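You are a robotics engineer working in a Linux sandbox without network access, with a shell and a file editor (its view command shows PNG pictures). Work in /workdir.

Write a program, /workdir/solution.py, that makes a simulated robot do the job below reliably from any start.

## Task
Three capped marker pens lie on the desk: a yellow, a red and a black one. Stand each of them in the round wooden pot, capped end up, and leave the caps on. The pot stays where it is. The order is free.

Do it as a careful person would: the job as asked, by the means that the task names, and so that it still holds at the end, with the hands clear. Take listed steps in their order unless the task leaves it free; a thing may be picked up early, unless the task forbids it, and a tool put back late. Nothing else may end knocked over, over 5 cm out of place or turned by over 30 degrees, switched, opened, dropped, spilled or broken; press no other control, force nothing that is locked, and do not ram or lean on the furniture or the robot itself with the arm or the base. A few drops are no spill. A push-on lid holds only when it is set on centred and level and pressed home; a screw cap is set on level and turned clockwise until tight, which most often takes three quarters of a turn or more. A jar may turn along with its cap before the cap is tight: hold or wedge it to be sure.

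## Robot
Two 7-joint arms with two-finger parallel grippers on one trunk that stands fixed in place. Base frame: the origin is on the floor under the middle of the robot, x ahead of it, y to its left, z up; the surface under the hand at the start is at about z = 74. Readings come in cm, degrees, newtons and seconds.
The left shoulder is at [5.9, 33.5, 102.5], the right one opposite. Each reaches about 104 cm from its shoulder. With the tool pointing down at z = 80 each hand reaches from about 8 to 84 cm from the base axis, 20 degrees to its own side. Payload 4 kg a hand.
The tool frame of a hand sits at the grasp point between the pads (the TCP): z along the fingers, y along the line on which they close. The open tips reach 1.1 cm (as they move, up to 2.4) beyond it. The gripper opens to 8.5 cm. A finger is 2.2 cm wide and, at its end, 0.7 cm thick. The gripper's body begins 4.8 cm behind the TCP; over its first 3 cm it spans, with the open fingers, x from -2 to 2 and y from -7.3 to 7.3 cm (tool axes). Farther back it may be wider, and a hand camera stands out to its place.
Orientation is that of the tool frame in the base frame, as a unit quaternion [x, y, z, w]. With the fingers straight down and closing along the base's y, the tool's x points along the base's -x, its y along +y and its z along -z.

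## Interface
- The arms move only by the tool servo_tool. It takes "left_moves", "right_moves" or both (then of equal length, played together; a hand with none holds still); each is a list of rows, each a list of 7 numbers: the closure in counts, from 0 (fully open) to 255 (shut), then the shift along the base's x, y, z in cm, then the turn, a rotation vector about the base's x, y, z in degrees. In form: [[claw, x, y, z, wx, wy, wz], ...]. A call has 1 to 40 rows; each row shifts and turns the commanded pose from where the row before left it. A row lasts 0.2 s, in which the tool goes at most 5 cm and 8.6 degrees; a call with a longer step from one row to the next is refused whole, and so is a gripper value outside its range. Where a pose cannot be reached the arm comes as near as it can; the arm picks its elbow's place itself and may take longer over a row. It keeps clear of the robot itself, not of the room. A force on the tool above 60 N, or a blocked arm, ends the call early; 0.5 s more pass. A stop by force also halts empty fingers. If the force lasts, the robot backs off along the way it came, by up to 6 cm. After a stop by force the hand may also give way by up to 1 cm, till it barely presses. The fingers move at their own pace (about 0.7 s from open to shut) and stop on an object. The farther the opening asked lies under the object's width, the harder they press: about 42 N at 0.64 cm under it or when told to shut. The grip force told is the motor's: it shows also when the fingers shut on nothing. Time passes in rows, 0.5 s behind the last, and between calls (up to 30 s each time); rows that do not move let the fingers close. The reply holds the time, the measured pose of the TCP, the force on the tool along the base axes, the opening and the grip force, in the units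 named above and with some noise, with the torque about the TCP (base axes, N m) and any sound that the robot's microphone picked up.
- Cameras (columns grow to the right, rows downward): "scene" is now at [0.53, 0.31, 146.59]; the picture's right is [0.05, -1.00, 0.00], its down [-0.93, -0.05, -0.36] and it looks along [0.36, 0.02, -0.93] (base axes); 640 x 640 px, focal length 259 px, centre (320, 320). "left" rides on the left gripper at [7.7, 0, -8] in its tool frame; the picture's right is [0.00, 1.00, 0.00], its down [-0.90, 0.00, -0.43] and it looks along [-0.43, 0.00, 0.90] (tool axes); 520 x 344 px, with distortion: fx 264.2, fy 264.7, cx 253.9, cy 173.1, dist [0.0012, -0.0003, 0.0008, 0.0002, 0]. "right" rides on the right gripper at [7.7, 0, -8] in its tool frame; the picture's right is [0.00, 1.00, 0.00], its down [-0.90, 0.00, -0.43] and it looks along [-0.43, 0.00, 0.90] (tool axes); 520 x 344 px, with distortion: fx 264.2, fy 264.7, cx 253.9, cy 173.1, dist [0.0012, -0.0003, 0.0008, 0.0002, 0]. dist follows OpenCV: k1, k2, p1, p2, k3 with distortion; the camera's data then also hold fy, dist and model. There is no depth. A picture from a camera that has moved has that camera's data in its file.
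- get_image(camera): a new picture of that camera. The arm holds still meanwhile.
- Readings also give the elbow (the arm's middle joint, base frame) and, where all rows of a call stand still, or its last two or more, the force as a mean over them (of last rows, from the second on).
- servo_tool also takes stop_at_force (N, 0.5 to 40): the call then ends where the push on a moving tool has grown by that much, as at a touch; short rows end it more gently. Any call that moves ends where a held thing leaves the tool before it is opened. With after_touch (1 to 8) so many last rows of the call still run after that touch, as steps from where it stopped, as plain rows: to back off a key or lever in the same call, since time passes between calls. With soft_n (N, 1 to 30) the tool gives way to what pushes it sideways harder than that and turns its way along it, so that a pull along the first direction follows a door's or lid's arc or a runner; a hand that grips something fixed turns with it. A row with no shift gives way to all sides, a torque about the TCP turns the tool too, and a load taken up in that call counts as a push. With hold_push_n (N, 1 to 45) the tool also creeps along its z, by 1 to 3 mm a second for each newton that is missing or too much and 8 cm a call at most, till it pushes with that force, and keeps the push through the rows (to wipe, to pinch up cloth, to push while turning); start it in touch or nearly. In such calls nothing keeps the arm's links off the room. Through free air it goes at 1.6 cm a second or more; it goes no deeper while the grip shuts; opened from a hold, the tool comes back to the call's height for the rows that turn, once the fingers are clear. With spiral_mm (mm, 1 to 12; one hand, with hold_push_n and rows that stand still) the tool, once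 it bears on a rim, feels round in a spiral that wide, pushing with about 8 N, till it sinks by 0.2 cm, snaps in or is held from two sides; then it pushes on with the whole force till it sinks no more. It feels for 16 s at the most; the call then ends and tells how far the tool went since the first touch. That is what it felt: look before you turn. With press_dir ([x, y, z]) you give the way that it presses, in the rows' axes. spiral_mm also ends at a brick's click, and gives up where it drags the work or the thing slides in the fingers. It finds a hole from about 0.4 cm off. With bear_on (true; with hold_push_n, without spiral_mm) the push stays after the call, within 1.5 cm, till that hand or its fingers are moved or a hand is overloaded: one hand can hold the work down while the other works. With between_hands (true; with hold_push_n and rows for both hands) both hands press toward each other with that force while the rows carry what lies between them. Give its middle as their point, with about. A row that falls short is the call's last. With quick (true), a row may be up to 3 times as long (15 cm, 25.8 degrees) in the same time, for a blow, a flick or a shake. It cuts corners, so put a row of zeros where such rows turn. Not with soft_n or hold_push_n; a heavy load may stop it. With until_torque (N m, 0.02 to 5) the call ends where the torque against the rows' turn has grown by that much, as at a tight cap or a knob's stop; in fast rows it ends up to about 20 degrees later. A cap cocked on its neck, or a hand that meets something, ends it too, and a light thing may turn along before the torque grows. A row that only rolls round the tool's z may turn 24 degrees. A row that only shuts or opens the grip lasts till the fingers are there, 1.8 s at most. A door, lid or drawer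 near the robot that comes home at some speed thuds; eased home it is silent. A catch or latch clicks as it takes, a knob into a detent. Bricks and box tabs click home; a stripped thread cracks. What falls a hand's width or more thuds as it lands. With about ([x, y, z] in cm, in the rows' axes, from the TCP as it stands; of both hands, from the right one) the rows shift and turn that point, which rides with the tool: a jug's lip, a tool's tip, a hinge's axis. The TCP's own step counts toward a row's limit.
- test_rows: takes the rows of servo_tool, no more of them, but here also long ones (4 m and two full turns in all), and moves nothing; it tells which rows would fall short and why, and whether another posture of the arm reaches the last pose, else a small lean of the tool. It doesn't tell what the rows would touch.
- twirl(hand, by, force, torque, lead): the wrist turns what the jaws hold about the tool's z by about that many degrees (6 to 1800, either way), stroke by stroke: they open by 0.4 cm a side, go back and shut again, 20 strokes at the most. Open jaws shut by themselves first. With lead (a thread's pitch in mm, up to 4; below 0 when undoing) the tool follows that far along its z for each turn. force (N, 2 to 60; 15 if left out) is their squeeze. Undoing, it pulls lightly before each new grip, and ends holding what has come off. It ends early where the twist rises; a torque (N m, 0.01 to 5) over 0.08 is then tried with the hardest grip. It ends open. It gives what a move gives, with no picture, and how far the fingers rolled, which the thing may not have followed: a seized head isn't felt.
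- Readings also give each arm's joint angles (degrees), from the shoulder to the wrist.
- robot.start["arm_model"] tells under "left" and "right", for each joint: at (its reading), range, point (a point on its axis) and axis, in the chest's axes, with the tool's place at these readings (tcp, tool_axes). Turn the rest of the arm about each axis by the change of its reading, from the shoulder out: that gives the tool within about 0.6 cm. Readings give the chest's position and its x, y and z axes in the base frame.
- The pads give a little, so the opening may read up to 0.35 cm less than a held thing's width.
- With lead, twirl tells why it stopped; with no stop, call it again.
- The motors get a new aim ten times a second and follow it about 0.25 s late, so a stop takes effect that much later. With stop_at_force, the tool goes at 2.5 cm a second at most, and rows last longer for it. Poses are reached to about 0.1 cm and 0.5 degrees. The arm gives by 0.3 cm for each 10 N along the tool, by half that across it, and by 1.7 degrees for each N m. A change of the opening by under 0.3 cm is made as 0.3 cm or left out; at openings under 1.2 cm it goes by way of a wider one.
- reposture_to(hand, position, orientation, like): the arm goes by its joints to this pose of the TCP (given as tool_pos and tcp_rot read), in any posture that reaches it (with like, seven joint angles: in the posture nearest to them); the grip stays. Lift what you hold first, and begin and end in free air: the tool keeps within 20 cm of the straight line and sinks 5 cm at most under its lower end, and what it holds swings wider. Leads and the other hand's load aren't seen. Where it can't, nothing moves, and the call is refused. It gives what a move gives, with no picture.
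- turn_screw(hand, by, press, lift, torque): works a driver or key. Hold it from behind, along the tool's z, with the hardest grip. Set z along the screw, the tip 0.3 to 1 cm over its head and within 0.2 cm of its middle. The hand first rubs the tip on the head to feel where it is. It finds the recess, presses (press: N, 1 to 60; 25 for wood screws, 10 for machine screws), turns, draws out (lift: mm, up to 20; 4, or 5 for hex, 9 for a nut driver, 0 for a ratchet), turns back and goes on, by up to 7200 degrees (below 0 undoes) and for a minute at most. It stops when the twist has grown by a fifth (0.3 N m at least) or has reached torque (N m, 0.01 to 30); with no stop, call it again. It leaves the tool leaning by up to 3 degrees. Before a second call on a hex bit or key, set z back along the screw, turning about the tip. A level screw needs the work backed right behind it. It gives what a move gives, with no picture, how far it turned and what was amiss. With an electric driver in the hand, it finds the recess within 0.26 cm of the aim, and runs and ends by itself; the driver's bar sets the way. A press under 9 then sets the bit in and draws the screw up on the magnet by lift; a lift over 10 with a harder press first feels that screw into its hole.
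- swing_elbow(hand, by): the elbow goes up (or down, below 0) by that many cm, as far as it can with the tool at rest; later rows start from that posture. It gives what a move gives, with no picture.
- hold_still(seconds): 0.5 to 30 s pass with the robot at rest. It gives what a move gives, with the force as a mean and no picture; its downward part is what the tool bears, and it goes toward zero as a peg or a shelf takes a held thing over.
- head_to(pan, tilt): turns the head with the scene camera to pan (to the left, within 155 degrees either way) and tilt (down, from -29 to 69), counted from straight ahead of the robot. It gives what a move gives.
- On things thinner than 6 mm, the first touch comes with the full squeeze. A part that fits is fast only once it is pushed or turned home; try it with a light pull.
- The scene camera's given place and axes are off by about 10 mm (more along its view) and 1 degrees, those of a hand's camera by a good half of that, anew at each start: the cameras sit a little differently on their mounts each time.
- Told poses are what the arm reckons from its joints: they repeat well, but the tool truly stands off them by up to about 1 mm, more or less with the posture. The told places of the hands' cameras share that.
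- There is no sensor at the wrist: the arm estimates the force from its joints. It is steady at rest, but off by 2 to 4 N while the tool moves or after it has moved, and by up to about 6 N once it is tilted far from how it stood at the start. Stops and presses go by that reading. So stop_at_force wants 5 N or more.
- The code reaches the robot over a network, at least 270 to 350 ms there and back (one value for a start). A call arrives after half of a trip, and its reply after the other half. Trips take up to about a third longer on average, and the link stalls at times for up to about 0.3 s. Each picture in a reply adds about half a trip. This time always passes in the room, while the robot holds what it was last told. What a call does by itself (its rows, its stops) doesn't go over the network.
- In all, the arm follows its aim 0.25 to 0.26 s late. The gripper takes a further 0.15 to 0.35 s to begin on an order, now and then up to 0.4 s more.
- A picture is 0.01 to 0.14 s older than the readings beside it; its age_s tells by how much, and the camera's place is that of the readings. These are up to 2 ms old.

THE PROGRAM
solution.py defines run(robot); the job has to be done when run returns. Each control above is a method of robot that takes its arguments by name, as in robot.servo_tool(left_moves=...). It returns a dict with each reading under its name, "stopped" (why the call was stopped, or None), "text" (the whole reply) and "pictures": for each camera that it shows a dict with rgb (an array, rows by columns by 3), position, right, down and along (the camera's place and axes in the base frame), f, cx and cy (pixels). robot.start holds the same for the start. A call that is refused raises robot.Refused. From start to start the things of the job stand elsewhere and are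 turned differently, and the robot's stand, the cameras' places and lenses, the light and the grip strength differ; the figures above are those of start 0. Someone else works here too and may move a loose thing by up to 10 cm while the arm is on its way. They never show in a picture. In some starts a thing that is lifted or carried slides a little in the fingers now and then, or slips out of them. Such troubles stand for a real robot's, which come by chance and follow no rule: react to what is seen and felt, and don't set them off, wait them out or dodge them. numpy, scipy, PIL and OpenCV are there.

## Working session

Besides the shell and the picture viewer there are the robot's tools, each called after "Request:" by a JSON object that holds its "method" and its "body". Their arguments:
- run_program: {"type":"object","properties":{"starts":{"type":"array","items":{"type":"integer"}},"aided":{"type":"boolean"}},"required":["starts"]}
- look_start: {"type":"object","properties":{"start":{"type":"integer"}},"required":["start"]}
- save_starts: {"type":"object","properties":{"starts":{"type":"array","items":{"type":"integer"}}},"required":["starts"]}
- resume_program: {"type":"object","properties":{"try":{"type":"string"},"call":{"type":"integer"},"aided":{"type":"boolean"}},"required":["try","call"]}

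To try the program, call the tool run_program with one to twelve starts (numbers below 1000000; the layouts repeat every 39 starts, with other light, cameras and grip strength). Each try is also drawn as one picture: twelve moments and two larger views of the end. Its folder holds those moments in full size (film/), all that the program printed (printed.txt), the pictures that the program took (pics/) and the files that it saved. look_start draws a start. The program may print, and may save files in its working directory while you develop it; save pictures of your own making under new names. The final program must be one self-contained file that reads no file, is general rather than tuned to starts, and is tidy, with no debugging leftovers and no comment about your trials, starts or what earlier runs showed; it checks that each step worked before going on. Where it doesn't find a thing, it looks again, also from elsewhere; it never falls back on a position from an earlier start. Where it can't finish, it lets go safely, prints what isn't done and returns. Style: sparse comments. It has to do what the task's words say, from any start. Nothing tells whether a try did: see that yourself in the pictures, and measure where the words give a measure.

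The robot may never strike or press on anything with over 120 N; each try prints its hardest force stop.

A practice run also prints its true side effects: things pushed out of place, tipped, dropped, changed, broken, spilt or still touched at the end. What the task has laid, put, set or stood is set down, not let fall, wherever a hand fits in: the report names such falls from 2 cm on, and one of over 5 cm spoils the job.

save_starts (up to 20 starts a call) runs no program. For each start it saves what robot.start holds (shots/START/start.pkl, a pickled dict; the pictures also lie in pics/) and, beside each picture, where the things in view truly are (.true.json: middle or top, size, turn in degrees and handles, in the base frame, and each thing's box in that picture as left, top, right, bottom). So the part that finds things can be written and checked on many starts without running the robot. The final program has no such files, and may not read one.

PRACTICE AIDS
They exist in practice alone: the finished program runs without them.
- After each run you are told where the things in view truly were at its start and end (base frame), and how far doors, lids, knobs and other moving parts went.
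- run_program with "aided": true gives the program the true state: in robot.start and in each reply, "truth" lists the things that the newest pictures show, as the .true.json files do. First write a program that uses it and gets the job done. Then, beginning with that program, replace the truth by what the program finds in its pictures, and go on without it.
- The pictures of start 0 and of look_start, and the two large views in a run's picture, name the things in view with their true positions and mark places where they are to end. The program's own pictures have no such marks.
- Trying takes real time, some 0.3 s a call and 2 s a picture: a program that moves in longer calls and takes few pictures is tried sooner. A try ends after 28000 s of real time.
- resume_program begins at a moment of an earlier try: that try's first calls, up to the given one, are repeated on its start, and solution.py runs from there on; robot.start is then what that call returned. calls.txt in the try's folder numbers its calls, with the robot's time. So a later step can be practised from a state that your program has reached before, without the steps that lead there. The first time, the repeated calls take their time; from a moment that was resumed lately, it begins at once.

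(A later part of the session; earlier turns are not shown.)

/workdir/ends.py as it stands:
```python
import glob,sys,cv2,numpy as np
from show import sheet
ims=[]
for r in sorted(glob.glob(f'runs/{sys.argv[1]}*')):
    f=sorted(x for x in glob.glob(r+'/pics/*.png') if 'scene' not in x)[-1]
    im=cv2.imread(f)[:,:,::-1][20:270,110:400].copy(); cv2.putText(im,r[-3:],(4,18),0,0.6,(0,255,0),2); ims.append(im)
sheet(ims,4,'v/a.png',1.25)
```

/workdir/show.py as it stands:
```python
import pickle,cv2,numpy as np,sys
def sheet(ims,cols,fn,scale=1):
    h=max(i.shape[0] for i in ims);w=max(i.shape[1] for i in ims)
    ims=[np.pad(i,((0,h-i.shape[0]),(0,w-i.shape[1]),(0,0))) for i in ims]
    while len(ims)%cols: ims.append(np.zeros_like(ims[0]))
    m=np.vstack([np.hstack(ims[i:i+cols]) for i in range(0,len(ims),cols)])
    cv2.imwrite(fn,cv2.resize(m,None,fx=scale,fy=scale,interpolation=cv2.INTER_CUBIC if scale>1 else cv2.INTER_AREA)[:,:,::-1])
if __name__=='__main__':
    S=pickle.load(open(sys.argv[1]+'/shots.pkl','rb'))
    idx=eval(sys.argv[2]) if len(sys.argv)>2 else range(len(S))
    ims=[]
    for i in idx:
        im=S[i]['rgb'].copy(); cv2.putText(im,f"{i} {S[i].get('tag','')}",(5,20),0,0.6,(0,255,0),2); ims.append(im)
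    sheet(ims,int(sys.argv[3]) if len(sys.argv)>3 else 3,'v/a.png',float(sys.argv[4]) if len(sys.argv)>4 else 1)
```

Request:
{"method": "run_program", "body": {"starts": [702,707,713,718,722,727,731,736,744,749,755,760]}}

```text
start 702: the program ran to its end; ended at 410 s after 174 calls; force stops 0; side effects: none; picture: runs/028_start702/film.png
truly, at the start (base frame, cm): marker pen middle [35.0, 15.9, 74.7], turned 0.0 degrees; pen pot top [36.0, -1.1, 75.2], turned 80.0 degrees; marker pen middle [35.8, -15.5, 74.7], turned -1.0 degrees; marker pen middle [25.9, -20.6, 74.7], turned 0.0 degrees; tablet power button middle [59.2, 23.7, 94.1], slid to -0.0 (shut 0.0, open 0.1); tablet computer middle [55.7, 12.7, 84.1], turned -89.0 degrees; near screen middle [71.7, -23.5, 113.6], turned -103.0 degrees; burl pen pot middle [36.0, -1.1, 79.1], turned 80.0 degrees; marker cap middle [35.0, 10.0, 74.8], turned 0.0 degrees; far screen middle [71.2, 31.7, 113.6], turned -74.0 degrees; computer mouse middle [42.4, -34.1, 76.5], turned -150.0 degrees; audio interface gain knob middle [66.1, -9.0, 78.2], turned to 0.0 degrees (shut 0.0, open 270.0); mouse mat middle [38.4, -32.6, 74.1], turned -4.0 degrees; interface lead middle [60.8, -10.3, 74.5]; marker cap middle [35.7, -21.4, 74.8], turned -1.0 degrees; audio interface phantom switch middle [65.6, -13.5, 78.0], turned to -0.0 degrees (shut 0.0, open 50.0)
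truly, at the end (base frame, cm): marker pen middle [34.4, -3.4, 81.3], turned -167.0 degrees; pen pot top [36.0, -1.1, 75.2], turned 80.0 degrees; marker pen middle [35.4, 1.7, 81.3], turned -142.0 degrees; marker pen middle [38.4, -2.3, 81.3], turned -159.0 degrees; headphones middle [39.1, 51.5, 78.6], turned -160.0 degrees; tablet power button middle [59.2, 23.7, 94.1], slid to -0.0 (shut 0.0, open 0.1); little desk lamp middle [59.8, 61.0, 101.7], turned 0.0 degrees; computer mouse middle [42.4, -34.1, 76.5], turned -150.0 degrees; mug middle [57.8, 43.2, 80.8], turned -55.0 degrees; far screen middle [71.2, 31.7, 113.6], turned -74.0 degrees; mouse mat middle [38.4, -32.6, 74.1], turned -4.0 degrees; near screen middle [71.7, -23.5, 113.6], turned -103.0 degrees; three-way outlet splitter middle [60.2, -51.9, 75.4], turned 8.0 degrees; marker cap middle [33.8, -4.8, 87.0], turned -167.0 degrees; tablet computer middle [55.7, 12.7, 84.1], turned -89.0 degrees; marker cap middle [39.7, -3.3, 87.0], turned -159.0 degrees
truly, parts that move: tablet power button slides from 0 (shut) to 1 (open) mm: -0 at the start, -0 to -0 on the way, -0 at the end; audio interface gain knob turns from 0 (shut) to 270 (open) degrees: 0 at the start, 0 to 0 on the way, 0 at the end; audio interface phantom switch turns from 0 (shut) to 50 (open) degrees: -0 at the start, -0 to -0 on the way, -0 at the end; audio interface monitor knob turns from 0 (shut) to 270 (open) degrees: 135 at the start, 135 to 135 on the way, 135 at the end; far screen power button slides from 0 (shut) to 2 (open) mm: -0 at the start, -0 to -0 on the way, -0 at the end
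all three pens stand in the pot

start 707: the program ran to its end; ended at 477 s after 196 calls; force stops 0; side effects: none; picture: runs/028_start707/film.png
truly, at the start (base frame, cm): marker pen middle [45.0, 15.9, 74.7], turned 0.0 degrees; marker pen middle [45.8, -15.5, 74.7], turned -1.0 degrees; marker pen middle [35.9, -20.6, 74.7], turned 0.0 degrees; tablet computer middle [65.7, 12.7, 84.1], turned -89.0 degrees; marker cap middle [45.7, -21.4, 74.8], turned -1.0 degrees; computer mouse middle [52.4, -34.1, 76.5], turned -150.0 degrees; mouse mat middle [48.4, -32.6, 74.1], turned -4.0 degrees; marker cap middle [45.0, 10.0, 74.8], turned 0.0 degrees; marker cap middle [35.9, -26.5, 74.8], turned 0.0 degrees; burl pen pot middle [51.2, 0.0, 79.1], turned -3.0 degrees; audio interface monitor knob middle [76.1, -21.0, 78.2], turned to 135.0 degrees (shut 0.0, open 270.0); toy elephant middle [80.4, -18.4, 84.7], turned -70.0 degrees; interface lead middle [70.8, -10.3, 74.5]; audio interface phantom switch middle [75.6, -13.5, 78.0], turned to -0.0 degrees (shut 0.0, open 50.0); far screen middle [81.2, 31.7, 113.6], turned -74.0 degrees; near screen middle [81.7, -23.5, 113.6], turned -103.0 degrees
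truly, at the end (base frame, cm): marker pen middle [52.8, -2.2, 81.3], turned -114.0 degrees; marker pen middle [48.9, -1.6, 81.3], turned -160.0 degrees; marker pen middle [51.9, 2.7, 81.3], turned 160.0 degrees; headphones middle [49.1, 51.5, 78.6], turned -160.0 degrees; computer mouse middle [52.4, -34.1, 76.5], turned -150.0 degrees; mouse mat middle [48.4, -32.6, 74.1], turned -4.0 degrees; little desk lamp middle [69.8, 61.0, 101.7], turned 0.0 degrees; mug middle [67.8, 43.2, 80.8], turned -55.0 degrees; far screen middle [81.2, 31.7, 113.6], turned -74.0 degrees
truly, parts that move: audio interface monitor knob turns from 0 (shut) to 270 (open) degrees: 135 at the start, 135 to 135 on the way, 135 at the end; audio interface phantom switch turns from 0 (shut) to 50 (open) degrees: -0 at the start, -0 to -0 on the way, -0 at the end; audio interface gain knob turns from 0 (shut) to 270 (open) degrees: 0 at the start, 0 to 0 on the way, 0 at the end; far screen power button slides from 0 (shut) to 2 (open) mm: -0 at the start, -0 to -0 on the way, -0 at the end
the yellow pen slipped out of the fingers; looking again
all three pens stand in the pot

start 713: the program ran to its end; ended at 345 s after 146 calls; force stops 0; side effects: none; picture: runs/028_start713/film.png
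truly, at the start (base frame, cm): marker pen middle [40.0, 10.9, 74.7], turned 0.0 degrees; pen pot top [34.6, -5.8, 75.2], turned -99.0 degrees; marker pen middle [40.8, -20.5, 74.7], turned -1.0 degrees; marker pen middle [30.9, -25.6, 74.7], turned 0.0 degrees; tablet computer middle [60.7, 7.7, 84.1], turned -89.0 degrees; marker cap middle [40.0, 5.0, 74.8], turned 0.0 degrees; burl pen pot middle [34.6, -5.8, 79.1], turned -99.0 degrees; computer mouse middle [47.4, -39.1, 76.5], turned -150.0 degrees; mouse mat middle [43.4, -37.6, 74.1], turned -4.0 degrees; marker cap middle [40.7, -26.4, 74.8], turned -1.0 degrees; marker cap middle [30.9, -31.5, 74.8], turned 0.0 degrees; interface lead middle [65.8, -15.3, 74.5]; audio interface gain knob middle [71.1, -14.0, 78.2], turned to 0.0 degrees (shut 0.0, open 270.0); near screen middle [76.7, -28.5, 113.6], turned -103.0 degrees; audio interface phantom switch middle [70.6, -18.5, 78.0], turned to -0.0 degrees (shut 0.0, open 50.0); toy elephant middle [75.4, -23.4, 84.7], turned -70.0 degrees
truly, at the end (base frame, cm): marker pen middle [36.5, -7.6, 81.2], turned -157.0 degrees; pen pot top [34.6, -5.8, 75.2], turned -99.0 degrees; marker pen middle [33.0, -8.1, 81.3], turned -145.0 degrees; marker pen middle [33.9, -3.2, 81.3], turned -170.0 degrees; headphones middle [44.1, 46.5, 78.6], turned -160.0 degrees; little desk lamp middle [64.8, 56.0, 101.7], turned 0.0 degrees; computer mouse middle [47.4, -39.1, 76.5], turned -150.0 degrees; mouse mat middle [43.4, -37.6, 74.1], turned -4.0 degrees; mug middle [62.8, 38.2, 80.8], turned -55.0 degrees; marker cap middle [37.0, -9.5, 86.8], turned -157.0 degrees; marker cap middle [32.3, -9.4, 87.0], turned -145.0 degrees; near screen middle [76.7, -28.5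, 113.6], turned -103.0 degrees; far screen middle [76.2, 26.7, 113.6], turned -74.0 degrees
truly, parts that move: audio interface gain knob turns from 0 (shut) to 270 (open) degrees: 0 at the start, 0 to 0 on the way, 0 at the end; audio interface phantom switch turns from 0 (shut) to 50 (open) degrees: -0 at the start, -0 to -0 on the way, -0 at the end; audio interface monitor knob turns from 0 (shut) to 270 (open) degrees: 135 at the start, 135 to 135 on the way, 135 at the end
all three pens stand in the pot

start 718: the program ran to its end; ended at 412 s after 174 calls; force stops 0; side effects: none; picture: runs/028_start718/film.png
truly, at the start (base frame, cm): marker pen middle [35.0, 10.9, 74.7], turned 0.0 degrees; pen pot top [43.0, 0.0, 75.2], turned 0.0 degrees; marker pen middle [35.8, -20.5, 74.7], turned -1.0 degrees; marker pen middle [25.9, -25.6, 74.7], turned 0.0 degrees; tablet power button middle [59.2, 18.7, 94.1], slid to -0.0 (shut 0.0, open 0.1); tablet computer middle [55.7, 7.7, 84.1], turned -89.0 degrees; near screen middle [71.7, -28.5, 113.6], turned -103.0 degrees; burl pen pot middle [43.0, 0.0, 79.1], turned 0.0 degrees; computer mouse middle [42.4, -39.1, 76.5], turned -150.0 degrees; marker cap middle [35.0, 5.0, 74.8], turned 0.0 degrees; far screen middle [71.2, 26.7, 113.6], turned -74.0 degrees; mouse mat middle [38.4, -37.6, 74.1], turned -4.0 degrees; toy elephant middle [70.4, -23.4, 84.7], turned -70.0 degrees; marker cap middle [35.7, -26.4, 74.8], turned -1.0 degrees; audio interface monitor knob middle [66.1, -26.0, 78.2], turned to 135.0 degrees (shut 0.0, open 270.0); three-way outlet splitter middle [60.2, -56.9, 75.4], turned 8.0 degrees
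truly, at the end (base frame, cm): marker pen middle [40.4, 0.8, 81.3], turned -172.0 degrees; pen pot top [43.0, 0.0, 75.2], turned 0.0 degrees; marker pen middle [44.0, 2.5, 81.2], turned -163.0 degrees; marker pen middle [41.1, -2.0, 81.3], turned 179.0 degrees; little desk lamp middle [59.8, 56.0, 101.7], turned 0.0 degrees; headphones middle [39.1, 46.5, 78.6], turned -160.0 degrees; computer mouse middle [42.4, -39.1, 76.5], turned -150.0 degrees; tablet power button middle [59.2, 18.7, 94.1], slid to -0.0 (shut 0.0, open 0.1); mug middle [57.8, 38.2, 80.8], turned -55.0 degrees; mouse mat middle [38.4, -37.6, 74.1], turned -4.0 degrees; near screen middle [71.7, -28.5, 113.6], turned -103.0 degrees; far screen middle [71.2, 26.7, 113.6], turned -74.0 degrees; three-way outlet splitter middle [60.2, -56.9, 75.4], turned 8.0 degrees; toy elephant middle [70.4, -23.4, 84.7], turned -70.0 degrees; marker cap middle [44.6, 4.0, 86.9], turned -163.0 degrees; marker cap middle [40.3, -3.2, 87.0], turned 179.0 degrees
truly, parts that move: tablet power button slides from 0 (shut) to 1 (open) mm: -0 at the start, -0 to -0 on the way, -0 at the end; audio interface monitor knob turns from 0 (shut) to 270 (open) degrees: 135 at the start, 135 to 135 on the way, 135 at the end; audio interface phantom switch turns from 0 (shut) to 50 (open) degrees: -0 at the start, -0 to -0 on the way, -0 at the end; audio interface gain knob turns from 0 (shut) to 270 (open) degrees: 0 at the start, 0 to 0 on the way, 0 at the end
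the black pen slipped out of the fingers; looking again
all three pens stand in the pot

start 722: the program ran to its end; ended at 425 s after 183 calls; force stops 0; side effects: none; picture: runs/028_start722/film.png
truly, at the start (base frame, cm): marker pen middle [40.0, 20.9, 74.7], turned 0.0 degrees; marker pen middle [40.8, -10.5, 74.7], turned -1.0 degrees; marker pen middle [30.9, -15.6, 74.7], turned 0.0 degrees; tablet power button middle [64.2, 28.7, 94.1], slid to -0.0 (shut 0.0, open 0.1); tablet computer middle [60.7, 17.7, 84.1], turned -89.0 degrees; far screen middle [76.2, 36.7, 113.6], turned -74.0 degrees; marker cap middle [40.7, -16.4, 74.8], turned -1.0 degrees; computer mouse middle [47.4, -29.1, 76.5], turned -150.0 degrees; toy elephant middle [75.4, -13.4, 84.7], turned -70.0 degrees; burl pen pot middle [48.0, 10.0, 79.1], turned 0.0 degrees; audio interface monitor knob middle [71.1, -16.0, 78.2], turned to 135.0 degrees (shut 0.0, open 270.0); mug middle [62.8, 48.2, 80.8], turned -55.0 degrees; near screen middle [76.7, -18.5, 113.6], turned -103.0 degrees; mouse mat middle [43.4, -27.6, 74.1], turned -4.0 degrees; audio interface phantom switch middle [70.6, -8.5, 78.0], turned to -0.0 degrees (shut 0.0, open 50.0); interface lead middle [65.8, -5.3, 74.5]
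truly, at the end (base frame, cm): marker pen middle [48.7, 12.7, 81.3], turned -170.0 degrees; marker pen middle [49.6, 7.7, 81.3], turned 169.0 degrees; tablet power button middle [64.2, 28.7, 94.1], slid to -0.0 (shut 0.0, open 0.1); headphones middle [44.1, 56.5, 78.6], turned -160.0 degrees; computer mouse middle [47.4, -29.1, 76.5], turned -150.0 degrees; marker cap middle [49.3, 14.1, 87.0], turned -170.0 degrees; mouse mat middle [43.4, -27.6, 74.1], turned -4.0 degrees; mug middle [62.8, 48.2, 80.8], turned -55.0 degrees; far screen middle [76.2, 36.7, 113.6], turned -74.0 degrees; little desk lamp middle [64.8, 66.0, 101.7], turned 0.0 degrees; marker cap middle [44.7, 7.7, 87.1], turned -179.0 degrees; tablet computer middle [60.7, 17.7, 84.1], turned -89.0 degrees; marker cap middle [50.2, 6.3, 87.0], turned 169.0 degrees; three-way outlet splitter middle [65.2, -46.9, 75.4], turned 8.0 degrees
truly, parts that move: tablet power button slides from 0 (shut) to 1 (open) mm: -0 at the start, -0 to -0 on the way, -0 at the end; audio interface monitor knob turns from 0 (shut) to 270 (open) degrees: 135 at the start, 135 to 135 on the way, 135 at the end; audio interface phantom switch turns from 0 (shut) to 50 (open) degrees: -0 at the start, -0 to -0 on the way, -0 at the end; audio interface gain knob turns from 0 (shut) to 270 (open) degrees: 0 at the start, 0 to 0 on the way, 0 at the end
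all three pens stand in the pot

start 727: the program ran to its end; ended at 397 s after 165 calls; force stops 0; side effects: none; picture: runs/028_start727/film.png
truly, at the start (base frame, cm): marker pen middle [40.0, 15.9, 74.7], turned 0.0 degrees; pen pot top [48.0, 5.0, 75.2], turned 0.0 degrees; marker pen middle [40.8, -15.5, 74.7], turned -1.0 degrees; marker pen middle [30.9, -20.6, 74.7], turned 0.0 degrees; tablet computer middle [60.7, 12.7, 84.1], turned -89.0 degrees; burl pen pot middle [48.0, 5.0, 79.1], turned 0.0 degrees; marker cap middle [40.0, 10.0, 74.8], turned 0.0 degrees; computer mouse middle [47.4, -34.1, 76.5], turned -150.0 degrees; mouse mat middle [43.4, -32.6, 74.1], turned -4.0 degrees; marker cap middle [40.7, -21.4, 74.8], turned -1.0 degrees; marker cap middle [30.9, -26.5, 74.8], turned 0.0 degrees; near screen middle [76.7, -23.5, 113.6], turned -103.0 degrees; far screen middle [76.2, 31.7, 113.6], turned -74.0 degrees; audio interface gain knob middle [71.1, -9.0, 78.2], turned to 0.0 degrees (shut 0.0, open 270.0); interface lead middle [65.8, -10.3, 74.5]; mug middle [62.8, 43.2, 80.8], turned -55.0 degrees
truly, at the end (base frame, cm): marker pen middle [45.4, 6.3, 81.3], turned -179.0 degrees; pen pot top [48.0, 5.0, 75.2], turned 0.0 degrees; marker pen middle [48.9, 7.6, 81.3], turned -170.0 degrees; marker pen middle [46.2, 2.8, 81.3], turned 177.0 degrees; headphones middle [44.1, 51.5, 78.6], turned -160.0 degrees; computer mouse middle [47.4, -34.1, 76.5], turned -150.0 degrees; mouse mat middle [43.4, -32.6, 74.1], turned -4.0 degrees; little desk lamp middle [64.8, 61.0, 101.7], turned 0.0 degrees; mug middle [62.8, 43.2, 80.8], turned -55.0 degrees; far screen middle [76.2, 31.7, 113.6], turned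 -74.0 degrees; marker cap middle [49.6, 9.0, 87.0], turned -170.0 degrees; marker cap middle [44.1, 6.5, 87.0], turned -179.0 degrees; near screen middle [76.7, -23.5, 113.6], turned -103.0 degrees; three-way outlet splitter middle [65.2, -51.9, 75.4], turned 8.0 degrees
truly, parts that move: audio interface gain knob turns from 0 (shut) to 270 (open) degrees: 0 at the start, 0 to 0 on the way, 0 at the end; audio interface monitor knob turns from 0 (shut) to 270 (open) degrees: 135 at the start, 135 to 135 on the way, 135 at the end; audio interface phantom switch turns from 0 (shut) to 50 (open) degrees: -0 at the start, -0 to -0 on the way, -0 at the end
all three pens stand in the pot

start 731: the program ran to its end; ended at 522 s after 216 calls; force stops 0; side effects: none; picture: runs/028_start731/film.png
truly, at the start (base frame, cm): marker pen middle [35.0, 15.9, 74.7], turned 0.0 degrees; pen pot top [43.0, 5.0, 75.2], turned 0.0 degrees; marker pen middle [35.8, -15.5, 74.7], turned -1.0 degrees; marker pen middle [25.9, -20.6, 74.7], turned 0.0 degrees; tablet power button middle [59.2, 23.7, 94.1], slid to -0.0 (shut 0.0, open 0.1); tablet computer middle [55.7, 12.7, 84.1], turned -89.0 degrees; toy elephant middle [70.4, -18.4, 84.7], turned -70.0 degrees; computer mouse middle [42.4, -34.1, 76.5], turned -150.0 degrees; near screen middle [71.7, -23.5, 113.6], turned -103.0 degrees; audio interface monitor knob middle [66.1, -21.0, 78.2], turned to 135.0 degrees (shut 0.0, open 270.0); far screen middle [71.2, 31.7, 113.6], turned -74.0 degrees; mouse mat middle [38.4, -32.6, 74.1], turned -4.0 degrees; burl pen pot middle [43.0, 5.0, 79.1], turned 0.0 degrees; audio interface phantom switch middle [65.6, -13.5, 78.0], turned to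 -0.0 degrees (shut 0.0, open 50.0); three-way outlet splitter middle [60.2, -51.9, 75.4], turned 8.0 degrees; marker cap middle [35.7, -21.4, 74.8], turned -1.0 degrees
truly, at the end (base frame, cm): marker pen middle [40.8, 3.4, 81.3], turned -161.0 degrees; pen pot top [43.0, 5.0, 75.2], turned 0.0 degrees; marker pen middle [43.0, 7.7, 81.3], turned -71.0 degrees; marker pen middle [45.9, 5.1, 81.3], turned 161.0 degrees; headphones middle [39.1, 51.5, 78.6], turned -160.0 degrees; tablet power button middle [59.2, 23.7, 94.1], slid to -0.0 (shut 0.0, open 0.1); little desk lamp middle [59.8, 61.0, 101.7], turned 0.0 degrees; computer mouse middle [42.4, -34.1, 76.5], turned -150.0 degrees; mug middle [57.8, 43.2, 80.8], turned -55.0 degrees; far screen middle [71.2, 31.7, 113.6], turned -74.0 degrees; mouse mat middle [38.4, -32.6, 74.1], turned -4.0 degrees; near screen middle [71.7, -23.5, 113.6], turned -103.0 degrees; marker cap middle [43.1, 9.3, 86.9], turned -71.0 degrees; three-way outlet splitter middle [60.2, -51.9, 75.4], turned 8.0 degrees; tablet computer middle [55.7, 12.7, 84.1], turned -89.0 degrees; marker cap middle [47.1, 5.1, 87.1], turned 161.0 degrees
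truly, parts that move: tablet power button slides from 0 (shut) to 1 (open) mm: -0 at the start, -0 to -0 on the way, -0 at the end; audio interface monitor knob turns from 0 (shut) to 270 (open) degrees: 135 at the start, 135 to 135 on the way, 135 at the end; audio interface phantom switch turns from 0 (shut) to 50 (open) degrees: -0 at the start, -0 to -0 on the way, -0 at the end; audio interface gain knob turns from 0 (shut) to 270 (open) degrees: 0 at the start, 0 to 0 on the way, 0 at the end; far screen power button slides from 0 (shut) to 2 (open) mm: -0 at the start, -0 to -0 on the way, -0 at the end
the red pen slipped out of the fingers; looking again
all three pens stand in the pot

start 736: the program ran to its end; ended at 369 s after 156 calls; force stops 0; side effects: none; picture: runs/028_start736/film.png
truly, at the start (base frame, cm): marker pen middle [40.0, 15.9, 74.7], turned 0.0 degrees; pen pot top [48.0, 5.0, 75.2], turned 0.0 degrees; marker pen middle [40.8, -15.5, 74.7], turned -1.0 degrees; marker pen middle [30.9, -20.6, 74.7], turned 0.0 degrees; tablet power button middle [64.2, 23.7, 94.1], slid to -0.0 (shut 0.0, open 0.1); tablet computer middle [60.7, 12.7, 84.1], turned -89.0 degrees; computer mouse middle [47.4, -34.1, 76.5], turned -150.0 degrees; burl pen pot middle [48.0, 5.0, 79.1], turned 0.0 degrees; far screen middle [76.2, 31.7, 113.6], turned -74.0 degrees; mouse mat middle [43.4, -32.6, 74.1], turned -4.0 degrees; marker cap middle [40.7, -21.4, 74.8], turned -1.0 degrees; marker cap middle [40.0, 10.0, 74.8], turned 0.0 degrees; near screen middle [76.7, -23.5, 113.6], turned -103.0 degrees; marker cap middle [30.9, -26.5, 74.8], turned 0.0 degrees; toy elephant middle [75.4, -18.4, 84.7], turned -70.0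 degrees; audio interface monitor knob middle [71.1, -21.0, 78.2], turned to 135.0 degrees (shut 0.0, open 270.0)
truly, at the end (base frame, cm): marker pen middle [50.6, 6.4, 81.3], turned 133.0 degrees; pen pot top [48.0, 5.0, 75.2], turned 0.0 degrees; marker pen middle [47.6, 7.8, 81.3], turned -173.0 degrees; headphones middle [44.1, 51.5, 78.6], turned -160.0 degrees; tablet power button middle [64.2, 23.7, 94.1], slid to -0.0 (shut 0.0, open 0.1); computer mouse middle [47.4, -34.1, 76.5], turned -150.0 degrees; mouse mat middle [43.4, -32.6, 74.1], turned -4.0 degrees; little desk lamp middle [64.8, 61.0, 101.7], turned 0.0 degrees; mug middle [62.8, 43.2, 80.8], turned -55.0 degrees; far screen middle [76.2, 31.7, 113.6], turned -74.0 degrees; marker cap middle [47.3, 9.1, 87.1], turned -173.0 degrees; marker cap middle [51.4, 7.1, 87.1], turned 133.0 degrees; near screen middle [76.7, -23.5, 113.6], turned -103.0 degrees; three-way outlet splitter middle [65.2, -51.9, 75.4], turned 8.0 degrees
truly, parts that move: tablet power button slides from 0 (shut) to 1 (open) mm: -0 at the start, -0 to -0 on the way, -0 at the end; audio interface monitor knob turns from 0 (shut) to 270 (open) degrees: 135 at the start, 135 to 135 on the way, 135 at the end; audio interface phantom switch turns from 0 (shut) to 50 (open) degrees: -0 at the start, -0 to -0 on the way, -0 at the end; audio interface gain knob turns from 0 (shut) to 270 (open) degrees: 0 at the start, 0 to 0 on the way, 0 at the end
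all three pens stand in the pot

start 744: the program ran to its end; ended at 403 s after 163 calls; force stops 0; side effects: none; picture: runs/028_start744/film.png
truly, at the start (base frame, cm): marker pen middle [45.0, 10.9, 74.7], turned 0.0 degrees; marker pen middle [45.8, -20.5, 74.7], turned -1.0 degrees; marker pen middle [35.9, -25.6, 74.7], turned 0.0 degrees; marker cap middle [45.0, 5.0, 74.8], turned 0.0 degrees; tablet computer middle [65.7, 7.7, 84.1], turned -89.0 degrees; computer mouse middle [52.4, -39.1, 76.5], turned -150.0 degrees; mouse mat middle [48.4, -37.6, 74.1], turned -4.0 degrees; marker cap middle [35.9, -31.5, 74.8], turned 0.0 degrees; marker cap middle [45.7, -26.4, 74.8], turned -1.0 degrees; burl pen pot middle [56.6, -20.8, 79.1], turned 95.0 degrees; near screen middle [81.7, -28.5, 113.6], turned -103.0 degrees; headphones middle [49.1, 46.5, 78.6], turned -160.0 degrees; interface lead middle [70.8, -15.3, 74.5]; mug middle [67.8, 38.2, 80.8], turned -55.0 degrees; three-way outlet splitter middle [70.2, -56.9, 75.4], turned 8.0 degrees; far screen middle [81.2, 26.7, 113.6], turned -74.0 degrees
truly, at the end (base frame, cm): marker pen middle [57.6, -18.1, 81.3], turned 165.0 degrees; marker pen middle [53.8, -21.1, 81.3], turned 167.0 degrees; marker pen middle [58.1, -23.0, 81.2], turned 170.0 degrees; headphones middle [49.1, 46.5, 78.6], turned -160.0 degrees; marker cap middle [52.5, -21.4, 87.0], turned 167.0 degrees; marker cap middle [58.3, -24.8, 86.9], turned 170.0 degrees; computer mouse middle [52.4, -39.1, 76.5], turned -150.0 degrees; mouse mat middle [48.4, -37.6, 74.1], turned -4.0 degrees; little desk lamp middle [69.8, 56.0, 101.7], turned 0.0 degrees; marker cap middle [58.0, -16.8, 87.0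], turned 165.0 degrees; mug middle [67.8, 38.2, 80.8], turned -55.0 degrees; burl pen pot middle [56.6, -20.8, 79.1], turned 95.0 degrees
truly, parts that move: audio interface monitor knob turns from 0 (shut) to 270 (open) degrees: 135 at the start, 135 to 135 on the way, 135 at the end; audio interface phantom switch turns from 0 (shut) to 50 (open) degrees: -0 at the start, -0 to -0 on the way, -0 at the end; audio interface gain knob turns from 0 (shut) to 270 (open) degrees: 0 at the start, 0 to 0 on the way, 0 at the end
all three pens stand in the pot

start 749: the program ran to its end; ended at 346 s after 141 calls; force stops 0; side effects: none; picture: runs/028_start749/film.png
truly, at the start (base frame, cm): marker pen middle [40.0, 20.9, 74.7], turned 0.0 degrees; marker pen middle [40.8, -10.5, 74.7], turned -1.0 degrees; marker pen middle [30.9, -15.6, 74.7], turned 0.0 degrees; tablet computer middle [60.7, 17.7, 84.1], turned -89.0 degrees; computer mouse middle [47.4, -29.1, 76.5], turned -150.0 degrees; toy elephant middle [75.4, -13.4, 84.7], turned -70.0 degrees; audio interface monitor knob middle [71.1, -16.0, 78.2], turned to 135.0 degrees (shut 0.0, open 270.0); mouse mat middle [43.4, -27.6, 74.1], turned -4.0 degrees; near screen middle [76.7, -18.5, 113.6], turned -103.0 degrees; burl pen pot middle [52.5, -8.9, 79.1], turned 155.0 degrees; marker cap middle [40.0, 15.0, 74.8], turned 0.0 degrees; marker cap middle [40.7, -16.4, 74.8], turned -1.0 degrees; audio interface phantom switch middle [70.6, -8.5, 78.0], turned to -0.0 degrees (shut 0.0, open 50.0); three-way outlet splitter middle [65.2, -46.9, 75.4], turned 8.0 degrees; interface lead middle [65.8, -5.3, 74.5]; far screen middle [76.2, 36.7, 113.6], turned -74.0 degrees
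truly, at the end (base frame, cm): marker pen middle [53.1, -6.1, 81.3], turned 165.0 degrees; marker pen middle [54.0, -11.1, 81.2], turned -166.0 degrees; marker pen middle [50.5, -10.1, 81.1], turned 145.0 degrees; headphones middle [44.1, 56.5, 78.6], turned -160.0 degrees; computer mouse middle [47.4, -29.1, 76.5], turned -150.0 degrees; mouse mat middle [43.4, -27.6, 74.1], turned -4.0 degrees; mug middle [62.8, 48.2, 80.8], turned -55.0 degrees; far screen middle [76.2, 36.7, 113.6], turned -74.0 degrees; marker cap middle [49.4, -12.0, 86.6], turned 145.0 degrees; little desk lamp middle [64.8, 66.0, 101.7], turned 0.0 degrees; marker cap middle [54.2, -12.8, 86.9], turned -166.0 degrees; tablet computer middle [60.7, 17.7, 84.1], turned -89.0 degrees; three-way outlet splitter middle [65.2, -46.9, 75.4], turned 8.0 degrees
truly, parts that move: audio interface monitor knob turns from 0 (shut) to 270 (open) degrees: 135 at the start, 135 to 135 on the way, 135 at the end; audio interface phantom switch turns from 0 (shut) to 50 (open) degrees: -0 at the start, -0 to -0 on the way, -0 at the end; audio interface gain knob turns from 0 (shut) to 270 (open) degrees: 0 at the start, 0 to 0 on the way, 0 at the end
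all three pens stand in the pot

start 755: the program ran to its end; ended at 446 s after 187 calls; force stops 0; side effects: none; picture: runs/028_start755/film.png
truly, at the start (base frame, cm): marker pen middle [40.0, 20.9, 74.7], turned 0.0 degrees; marker pen middle [40.8, -10.5, 74.7], turned -1.0 degrees; marker pen middle [30.9, -15.6, 74.7], turned 0.0 degrees; tablet power button middle [64.2, 28.7, 94.1], slid to -0.0 (shut 0.0, open 0.1); tablet computer middle [60.7, 17.7, 84.1], turned -89.0 degrees; far screen middle [76.2, 36.7, 113.6], turned -74.0 degrees; computer mouse middle [47.4, -29.1, 76.5], turned -150.0 degrees; burl pen pot middle [48.0, 10.0, 79.1], turned 0.0 degrees; mug middle [62.8, 48.2, 80.8], turned -55.0 degrees; mouse mat middle [43.4, -27.6, 74.1], turned -4.0 degrees; marker cap middle [40.7, -16.4, 74.8], turned -1.0 degrees; near screen middle [76.7, -18.5, 113.6], turned -103.0 degrees; marker cap middle [40.0, 15.0, 74.8], turned 0.0 degrees; headphones middle [44.1, 56.5, 78.6], turned -160.0 degrees; marker cap middle [30.9, -21.5, 74.8], turned 0.0 degrees; toy elephant middle [75.4, -13.4, 84.7], turned -70.0 degrees
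truly, at the end (base frame, cm): marker pen middle [47.6, 12.7, 81.3], turned -174.0 degrees; tablet power button middle [64.2, 28.7, 94.1], slid to -0.0 (shut 0.0, open 0.1); headphones middle [44.1, 56.5, 78.6], turned -160.0 degrees; marker cap middle [47.4, 14.2, 87.0], turned -174.0 degrees; computer mouse middle [47.4, -29.1, 76.5], turned -150.0 degrees; mouse mat middle [43.4, -27.6, 74.1], turned -4.0 degrees; mug middle [62.8, 48.2, 80.8], turned -55.0 degrees; far screen middle [76.2, 36.7, 113.6], turned -74.0 degrees; little desk lamp middle [64.8, 66.0, 101.7], turned 0.0 degrees; marker cap middle [45.0, 7.1, 87.0], turned 173.0 degrees; tablet computer middle [60.7, 17.7, 84.1], turned -89.0 degrees; marker cap middle [50.2, 6.5, 87.0], turned 167.0 degrees; three-way outlet splitter middle [65.2, -46.9, 75.4], turned 8.0 degrees
truly, parts that move: tablet power button slides from 0 (shut) to 1 (open) mm: -0 at the start, -0 to -0 on the way, -0 at the end; audio interface monitor knob turns from 0 (shut) to 270 (open) degrees: 135 at the start, 135 to 135 on the way, 135 at the end; audio interface phantom switch turns from 0 (shut) to 50 (open) degrees: -0 at the start, -0 to -0 on the way, -0 at the end; audio interface gain knob turns from 0 (shut) to 270 (open) degrees: 0 at the start, 0 to 0 on the way, 0 at the end
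the red pen slipped out of the fingers; looking again
all three pens stand in the pot

start 760: the program ran to its end; ended at 424 s after 174 calls; force stops 0; side effects: none; picture: runs/028_start760/film.png
truly, at the start (base frame, cm): marker pen middle [40.0, 15.9, 74.7], turned 0.0 degrees; marker pen middle [40.8, -15.5, 74.7], turned -1.0 degrees; marker pen middle [30.9, -20.6, 74.7], turned 0.0 degrees; tablet power button middle [64.2, 23.7, 94.1], slid to -0.0 (shut 0.0, open 0.1); tablet computer middle [60.7, 12.7, 84.1], turned -89.0 degrees; marker cap middle [40.7, -21.4, 74.8], turned -1.0 degrees; computer mouse middle [47.4, -34.1, 76.5], turned -150.0 degrees; burl pen pot middle [48.0, 5.0, 79.1], turned 0.0 degrees; mouse mat middle [43.4, -32.6, 74.1], turned -4.0 degrees; marker cap middle [40.0, 10.0, 74.8], turned 0.0 degrees; toy elephant middle [75.4, -18.4, 84.7], turned -70.0 degrees; audio interface monitor knob middle [71.1, -21.0, 78.2], turned to 135.0 degrees (shut 0.0, open 270.0); audio interface phantom switch middle [70.6, -13.5, 78.0], turned to -0.0 degrees (shut 0.0, open 50.0); interface lead middle [65.8, -10.3, 74.5]; marker cap middle [30.9, -26.5, 74.8], turned 0.0 degrees; near screen middle [76.7, -23.5, 113.6], turned -103.0 degrees
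truly, at the end (base frame, cm): marker pen middle [49.8, 2.8, 81.3], turned 169.0 degrees; marker pen middle [47.4, 7.8, 81.3], turned -171.0 degrees; headphones middle [44.1, 51.5, 78.6], turned -160.0 degrees; tablet power button middle [64.2, 23.7, 94.1], slid to -0.0 (shut 0.0, open 0.1); computer mouse middle [47.4, -34.1, 76.5], turned -150.0 degrees; mouse mat middle [43.4, -32.6, 74.1], turned -4.0 degrees; little desk lamp middle [64.8, 61.0, 101.7], turned 0.0 degrees; mug middle [62.8, 43.2, 80.8], turned -55.0 degrees; far screen middle [76.2, 31.7, 113.6], turned -74.0 degrees; marker cap middle [47.2, 9.0, 87.1], turned -171.0 degrees; near screen middle [76.7, -23.5, 113.6], turned -103.0 degrees; three-way outlet splitter middle [65.2, -51.9, 75.4], turned 8.0 degrees
truly, parts that move: tablet power button slides from 0 (shut) to 1 (open) mm: -0 at the start, -0 to -0 on the way, -0 at the end; audio interface monitor knob turns from 0 (shut) to 270 (open) degrees: 135 at the start, 135 to 135 on the way, 135 at the end; audio interface phantom switch turns from 0 (shut) to 50 (open) degrees: -0 at the start, -0 to -0 on the way, -0 at the end; audio interface gain knob turns from 0 (shut) to 270 (open) degrees: 0 at the start, 0 to 0 on the way, 0 at the end
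the black pen slipped out of the fingers; looking again
all three pens stand in the pot
```

```bash
cd /workdir && sed -n 900,1500p solution.py | cut -c1-160 | head -330
```

```text
def shift_cost(world, grip, pen, place):
    """The cost of carrying a pen just above the desk to a place; infinite where that cannot be done."""
    spin, way = wrap(bearing(place.axis) - bearing(pen.axis)), place.middle - pen.middle
    steps = [lying(pen.colour, pen.middle + share * way, bearing(pen.axis) + share * spin)
             for share in np.linspace(0, 1, 13)]
    poses = [grip.pose(step, world) for step in steps]
    hand = hand_spheres(grip.gap)
    swept = np.array([np.vstack([carried(hand, *pose), step.spheres()]) for pose, step in zip(poses, steps)])
    gaps = world.clearance(swept + np.r_[UP, 0], pen.colour)
    if gaps.min() < min(1.0, gaps[0] - 0.1) or not np.isfinite(worst := reach_cost(grip.arm, poses[::3])):
        return np.inf
    kin = grip.arm.kin
    joints = kin.postures(*poses[0], grip.arm.reading("joint angles"))[0][1]
    for pos, rot in poses[3::3]:
        joints = kin.refine(joints, pos, rot)
        if joints is None or kin.room(joints) < -15:
            return np.inf
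        worst = max(worst, (max(0.0, 14 - kin.room(joints)) / 8) ** 2)
    return worst + tightness(gaps[-1], 2.0)


class Link:
    """The robot's controls, with the latest readings kept."""

    def __init__(self, robot):
        self.robot = robot
        self.state = dict(robot.start)

    def call(self, name, **arguments):
        try:
            reply = getattr(self.robot, name)(**arguments)
        except self.robot.Refused as error:
            raise Refusal(str(error)) from error
        self.state.update(reply)
        return reply


class Arm:
    """One arm's moves, each of them checked."""

    def __init__(self, link, world, side, reluctance):
        self.link, self.world, self.side, self.reluctance = link, world, side, reluctance
        self.kin = Kinematics(link.state, side)
        self.rest = np.array([38.0, self.kin.outward * 42, DESK + 35]), attitude(0, self.kin.outward * 20)
        self.gap_asked = OPEN_GAP
        self.other = None
        self.held = None

    def reading(self, name):
        return np.array(self.link.state[f"{self.side}_{name}"], float)

    @property
    def pose(self):
        return self.reading("tool_pos"), Rotation.from_quat(self.reading("tcp_rot")).as_matrix()

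    @property
    def holding(self):
        return 0.95 < self.reading("finger_gap") < 1.9 and self.reading("grip_force") > 8

    def shape(self):
        hand = hand_spheres(max(float(self.reading("finger_gap")), 1.6))
        return hand if self.held is None else np.vstack([hand, self.held.spheres()])

    def body(self):
        shoulder, elbow, wrist = self.kin.forward(self.reading("joint angles"))[2][1::2]
        links = np.vstack([np.linspace(shoulder, elbow, 9), np.linspace(elbow, wrist, 7)])
        hand = carried(hand_spheres(float(self.reading("finger_gap"))), *self.pose)
        return np.vstack([hand, np.c_[links, np.full(len(links), 5.5)]])

    def rows(self, steps):
        claw = int(np.clip(round((OPEN_GAP - self.gap_asked) / GAP_PER_COUNT), 0, 255))
        return {f"{self.side}_moves": [[claw, *map(float, step)] for step in steps]}

    def fingers(self, gap):
        if gap != self.gap_asked:
            self.gap_asked = gap
            self.link.call("servo_tool", **self.rows(np.zeros((1, 6))))

    def release(self, gap):
        pen, self.held = self.held.from_frame(*self.pose), None
        self.fingers(gap)
        return pen

    def check_load(self):
        if self.held is not None and not self.holding:
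            pen, self.held = self.held.from_frame(*self.pose), None
            self.world.lose(pen)
            raise Trouble(f"the {pen.colour} pen slipped out of the fingers")

    def check_arrival(self, stopped, pos):
        self.check_load()
        if stopped or np.linalg.norm(self.pose[0] - pos) > 1.0:
            raise Trouble(f"the {self.side} arm fell short: {stopped or 'out of reach'}")

    def line(self, pos, rot=None, step=2.0):
        start, axes = self.pose
        move = np.r_[pos - start, turn_between(axes, axes if rot is None else rot)]
        count = int(np.clip(np.ceil(max(np.linalg.norm(move[:3]) / step, np.linalg.norm(move[3:]) / 6)), 1, 40))
        return [move / count] * count

    def reaches(self, steps):
        return "fall short" not in self.link.call("test_rows", **self.rows(steps))["text"]

    def glide(self, pos, rot=None, step=2.0, feel=None):
        """Go in a straight line. With `feel` (N) the move ends at a touch; tells whether it did."""
        guard = {"stop_at_force": feel} if feel else {}
        stopped = self.link.call("servo_tool", **self.rows(self.line(pos, rot, step)), **guard)["stopped"]
        if stopped and feel:
            self.check_load()
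            return True
        self.check_arrival(stopped, pos)
        return False

    def lower(self, pos, rot, step, feel, expected=-np.inf):
        """Go down to a pose or a touch, and tell whether it touched; above `expected`, a touch has to repeat."""
        level = np.inf
        while self.glide(pos, rot, step, feel):
            if self.pose[0][2] > level - 0.2 or self.pose[0][2] < expected:
                return True
            level = self.pose[0][2]
        return False

    def gaps(self, start, end):
        """The clearance along the way from one posture to another."""
        shape, count = self.shape(), int(np.abs(end - start).max() / 2.5) + 3
        swept = np.array([carried(shape, *self.kin.forward(joints)[:2]) for joints in np.linspace(start, end, count)])
        gap = self.world.clearance(swept, self.held and self.held.colour)
        gap = np.minimum(gap, (swept[..., 2] - swept[..., 3]).min(axis=1) - DESK)
        other = carried(self.other.shape(), *self.other.pose)
        apart = np.linalg.norm(swept[:, :, None, :3] - other[:, :3], axis=-1) - swept[:, :, None, 3] - other[:, 3]
        gap = np.minimum(gap, apart.min(axis=(1, 2)) - 2)
        if self.held is not None:
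            gap = np.minimum(gap, swept[:, -PEN_SPHERES // 2, 0] - self.world.front - 4)
        return gap

    def passes(self, start, end, wanted=LEEWAY):
        """Whether the tool goes fairly straight from one posture to another, and clear of everything."""
        path = np.array([self.kin.forward(joints)[0] for joints in np.linspace(start, end, 7)])
        bow = np.linalg.norm(path - np.linspace(path[0], path[-1], 7), axis=1).max()
        return bow < 8 and path[:, 2].min() > path[[0, -1], 2].min() - 3 and self.gaps(start, end).min() >= wanted

    def route(self, start, end):
        """Postures that lead clear of everything from `start` to `end`, over the lowest way that serves."""
        direct = self.gaps(start, end)
        wanted = min(LEEWAY, direct[0] - 0.2, direct[-1] - 0.2)
        if self.passes(start, end, wanted):
            return [start, end]
        postures = np.linspace(start, end, 7)
        poses = [self.kin.forward(joints)[:2] for joints in postures]
        line = np.linspace(poses[0][0], poses[-1][0], 7)
        hanging = np.array([0.0 if self.held is None else max(0.0, -rot[2] @ self.held.tail) for _, rot in poses])
        for level in (line[:, 2] - hanging)[[0, -1]].max() + np.array([0.0, 2.0, 4.0, 8.0, 14.0, 22.0]):
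            raised = [self.kin.refine(joints, np.r_[pos[:2], level + drop], rot)
                      for joints, pos, drop, (_, rot) in zip(postures, line, hanging, poses)]
            stops = [start, *(joints for joints in raised if joints is not None and self.kin.room(joints) > 3), end]
            way = [0]
            while way[-1] is not None and way[-1] < len(stops) - 1:
                onward = range(len(stops) - 1, way[-1], -1)
                way.append(next((i for i in onward if self.passes(stops[way[-1]], stops[i], wanted)), None))
            if way[-1] is not None:
                return [stops[i] for i in way]
        return None

    def swing(self, start, end):
        """Go by the joints to a posture; tells whether the robot would."""
        pos, rot = self.kin.forward(end)[:2]
        try:
            reply = self.link.call("reposture_to", hand=self.side, position=pos.tolist(), like=end.tolist(),
                                   orientation=Rotation.from_matrix(rot).as_quat().tolist())
        except Refusal:
            return False
        self.check_arrival(reply["stopped"], pos)
        return True

    def steer(self, start, end):
        """Lead the tool along the way that it takes between two postures; tells whether that is in reach."""
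        for count in (5, 10, 15, 20, 25, 30, 35, 40):
            poses = [self.pose] + [self.kin.forward(joints)[:2] for joints in np.linspace(start, end, count + 1)[1:]]
            steps = np.array([np.r_[b[0] - a[0], turn_between(a[1], b[1])] for a, b in zip(poses, poses[1:])])
            longest = np.linalg.norm(steps.reshape(-1, 2, 3), axis=2).max(axis=0)
            if (longest < (2.0, 6.0)).all():
                break
        if (longest > (4.5, 8.4)).any() or not self.reaches(steps):
            return False
        self.check_arrival(self.link.call("servo_tool", **self.rows(steps))["stopped"], poses[-1][0])
        return True

    def travel(self, pos, rot):
        """Go through free air to a pose, in a posture that leaves the joints some room."""
        means = (self.swing, self.steer) if self.held is None else (self.steer, self.swing)
        for choice in range(4):
            start = self.reading("joint angles")
            options = self.kin.postures(pos, rot, start)
            end = self.kin.refine(options[choice][1], pos, rot) if choice < len(options) else None
            way = None if end is None else self.route(start, end)
            if way and all(any(go(a, b) for go in means) for a, b in zip(way, way[1:])):
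                return
        raise NoWay(f"the {self.side} arm finds no clear way")

    def travel_to_any(self, poses):
        for pos, rot in poses[:5]:
            with suppress(NoWay):
                self.travel(pos, rot)
                return
        raise NoWay(f"the {self.side} arm finds no clear way")

    def must_unwind(self, pos, rot):
        """Whether a joint would have to turn the long way round to take the arm to a pose."""
        joints = self.reading("joint angles")
        return all(np.abs(posture - joints).max() > 150 for _, posture in self.kin.postures(pos, rot, joints)[:1])

    def lift_across(self, pos, rot, onward):
        """Go straight up and across to a pose, if that way is clear and leads on to `onward`; tells whether it did."""
        here, axes = self.pose
        corner, spin = np.r_[here[:2], pos[2]], turn_between(axes, rot)
        poses = [(point, axes) for point in np.linspace(here, corner, 9)]
        poses += [(corner + share * (pos - corner), turn(share * spin) @ axes) for share in np.linspace(0, 1, 21)]
        gaps = self.world.clearance(np.array([carried(self.shape(), *pose) for pose in poses]), self.held.colour)
        steps = np.c_[np.diff([here, corner, pos, onward], axis=0), np.outer([0, 1, 0], spin)]
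        if gaps.min() < min(LEEWAY, gaps[0] - 0.2) or not self.reaches(steps):
            return False
        self.glide(corner)
        self.glide(pos, rot)
        return True

    def rise(self, height):
        """Go straight up to a height, or as far toward it as the joints allow."""
        pos = self.pose[0]
        if pos[2] < height:
            stopped = self.link.call("servo_tool", **self.rows(self.line(np.r_[pos[:2], height])))["stopped"]
            self.check_arrival(stopped, self.pose[0])

    def park(self):
        if np.linalg.norm(self.pose[0] - self.rest[0]) > 1:
            self.travel(*self.rest)


# x, y toward the arm's own side, height over the desk, lean, bearing toward the arm's own side
SURVEY = [(34, 30, 28, 0, 40), (36, 14, 26, 0, 165), (38, 8, 26, 0, 100), (41, 18, 30, -20, 10),
          (33, 6, 30, 0, 0), (41, -4, 28, -20, -10), (33, -16, 28, 0, -10), (36, -6, 28, 0, -65)]
HAND_CAMERA = np.array([7.7, 0.0, -8.0])


class Eyes:
    """Takes pictures from where they are needed, and calibrates each camera before its first use."""

    def __init__(self, link, world, arms):
        self.link, self.world, self.arms = link, world, arms
        self.mounts = {}
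        self.backdrops = {}

    def view(self, camera):
        view = View(self.link.call("get_image", camera=camera)["pictures"][camera], camera)
        view.body = np.vstack([arm.body() for arm in self.arms])
        view.place(self.mounts.get(camera, np.zeros(6)))
        view.hide(margin=0.0 if camera in self.mounts else 0.8)
        return view

    def learn_desk(self, views):
        self.backdrops = {"scene": Backdrop(views[-1:], self.world), "hand": Backdrop(views, self.world)}

    def compared(self, view):
        if self.backdrops:
            self.backdrops["scene" if view.camera == "scene" else "hand"].apply(view)
        return view

    def overview(self):
        for arm in self.arms:
            arm.park()
        if np.abs(np.subtract(self.link.state["head pan, tilt"], HEAD)).max() > 1:
            self.link.call("head_to", pan=HEAD[0], tilt=HEAD[1])
        return self.view("scene")

    def survey(self, arm):
        """Views of the whole desk by a hand's camera, and last one by the head's."""
        arm.other.park()
        arm.fingers(OPEN_GAP)
        views, out = [], arm.kin.outward
        for x, y, height, lean, toward in SURVEY:
            with suppress(NoWay):
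                arm.travel(np.array([x, out * y, DESK + height]), attitude(lean, out * toward))
                views.append(self.view(arm.side))
        scene = self.overview()
        for camera, own, known, slack in ((arm.side, views, [], 0.6), ("scene", [scene], views, 1.0)):
            if camera not in self.mounts:
                self.mounts[camera] = calibrate(own, known, slack)
                for view in own:
                    view.hide(margin=0.0)
        return views + [scene]

    def ready(self, arm):
        if arm.side not in self.mounts:
            self.survey(arm)
        arm.other.park()

    def look_at(self, target, distance, slope=90.0, bearings=range(-120, 121, 30)):
        """A hand camera's view of a point, from straight above it or down a slope."""
        for arm in self.arms:
            options, joints = [], arm.reading("joint angles")
            for toward, extra in product(bearings, (0, 5, 10)):
                rot = attitude(90 - slope - 12, toward)
                sight = heading(toward) * np.cos(np.radians(slope)) - UP * np.sin(np.radians(slope))
                pos = target - sight * (distance + extra) - rot @ HAND_CAMERA
                if self.world.clearance(carried(arm.shape(), pos, rot)) > 2.5 and reach_cost(arm, [(pos, rot)]) < 20:
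                    options.append((arm.kin.postures(pos, rot, joints)[0][0] + extra / 2, pos, rot))
            if options:
                self.ready(arm)
                arm.travel_to_any([pose for _, *pose in sorted(options, key=lambda option: option[0])])
                return self.view(arm.side)
        raise NoWay("no hand can look there")


class Job:
    """Looks, makes one step with one pen, and looks again, until the pens stand in the pot."""

    def __init__(self, robot):
        self.link, self.world = Link(robot), World()
        self.arms = [Arm(self.link, self.world, "right", 0.0), Arm(self.link, self.world, "left", 8.0)]
        self.arms[0].other, self.arms[1].other = self.arms[::-1]
        self.eyes = Eyes(self.link, self.world, self.arms)
        self.scene = None
        self.survey = []
        self.surveys = 0
        self.pot_looked_into = False
        self.taken = None

    def map_desk(self):
        self.surveys += 1
        views = self.eyes.survey(self.arms[1 if self.surveys == 2 else 0])
        pot = spot_pot(views[-1:])
```

```bash
cd /workdir && python3 ends.py 028 && cmp solution.py cand_v4.py && echo same; for s in 707 718 731 755 760; do echo "== $s"; cat runs/028_start$s/printed.txt; grep -n -i -E "left the|leaves|thud|stopp|fell" runs/028_start$s/calls.txt | cut -c1-260 | head; done
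```

```text
same
== 707
the yellow pen slipped out of the fingers; looking again
all three pens stand in the pot
== 718
the black pen slipped out of the fingers; looking again
all three pens stand in the pot
== 731
the red pen slipped out of the fingers; looking again
all three pens stand in the pot
== 755
the red pen slipped out of the fingers; looking again
all three pens stand in the pot
== 760
the black pen slipped out of the fingers; looking again
all three pens stand in the pot
```

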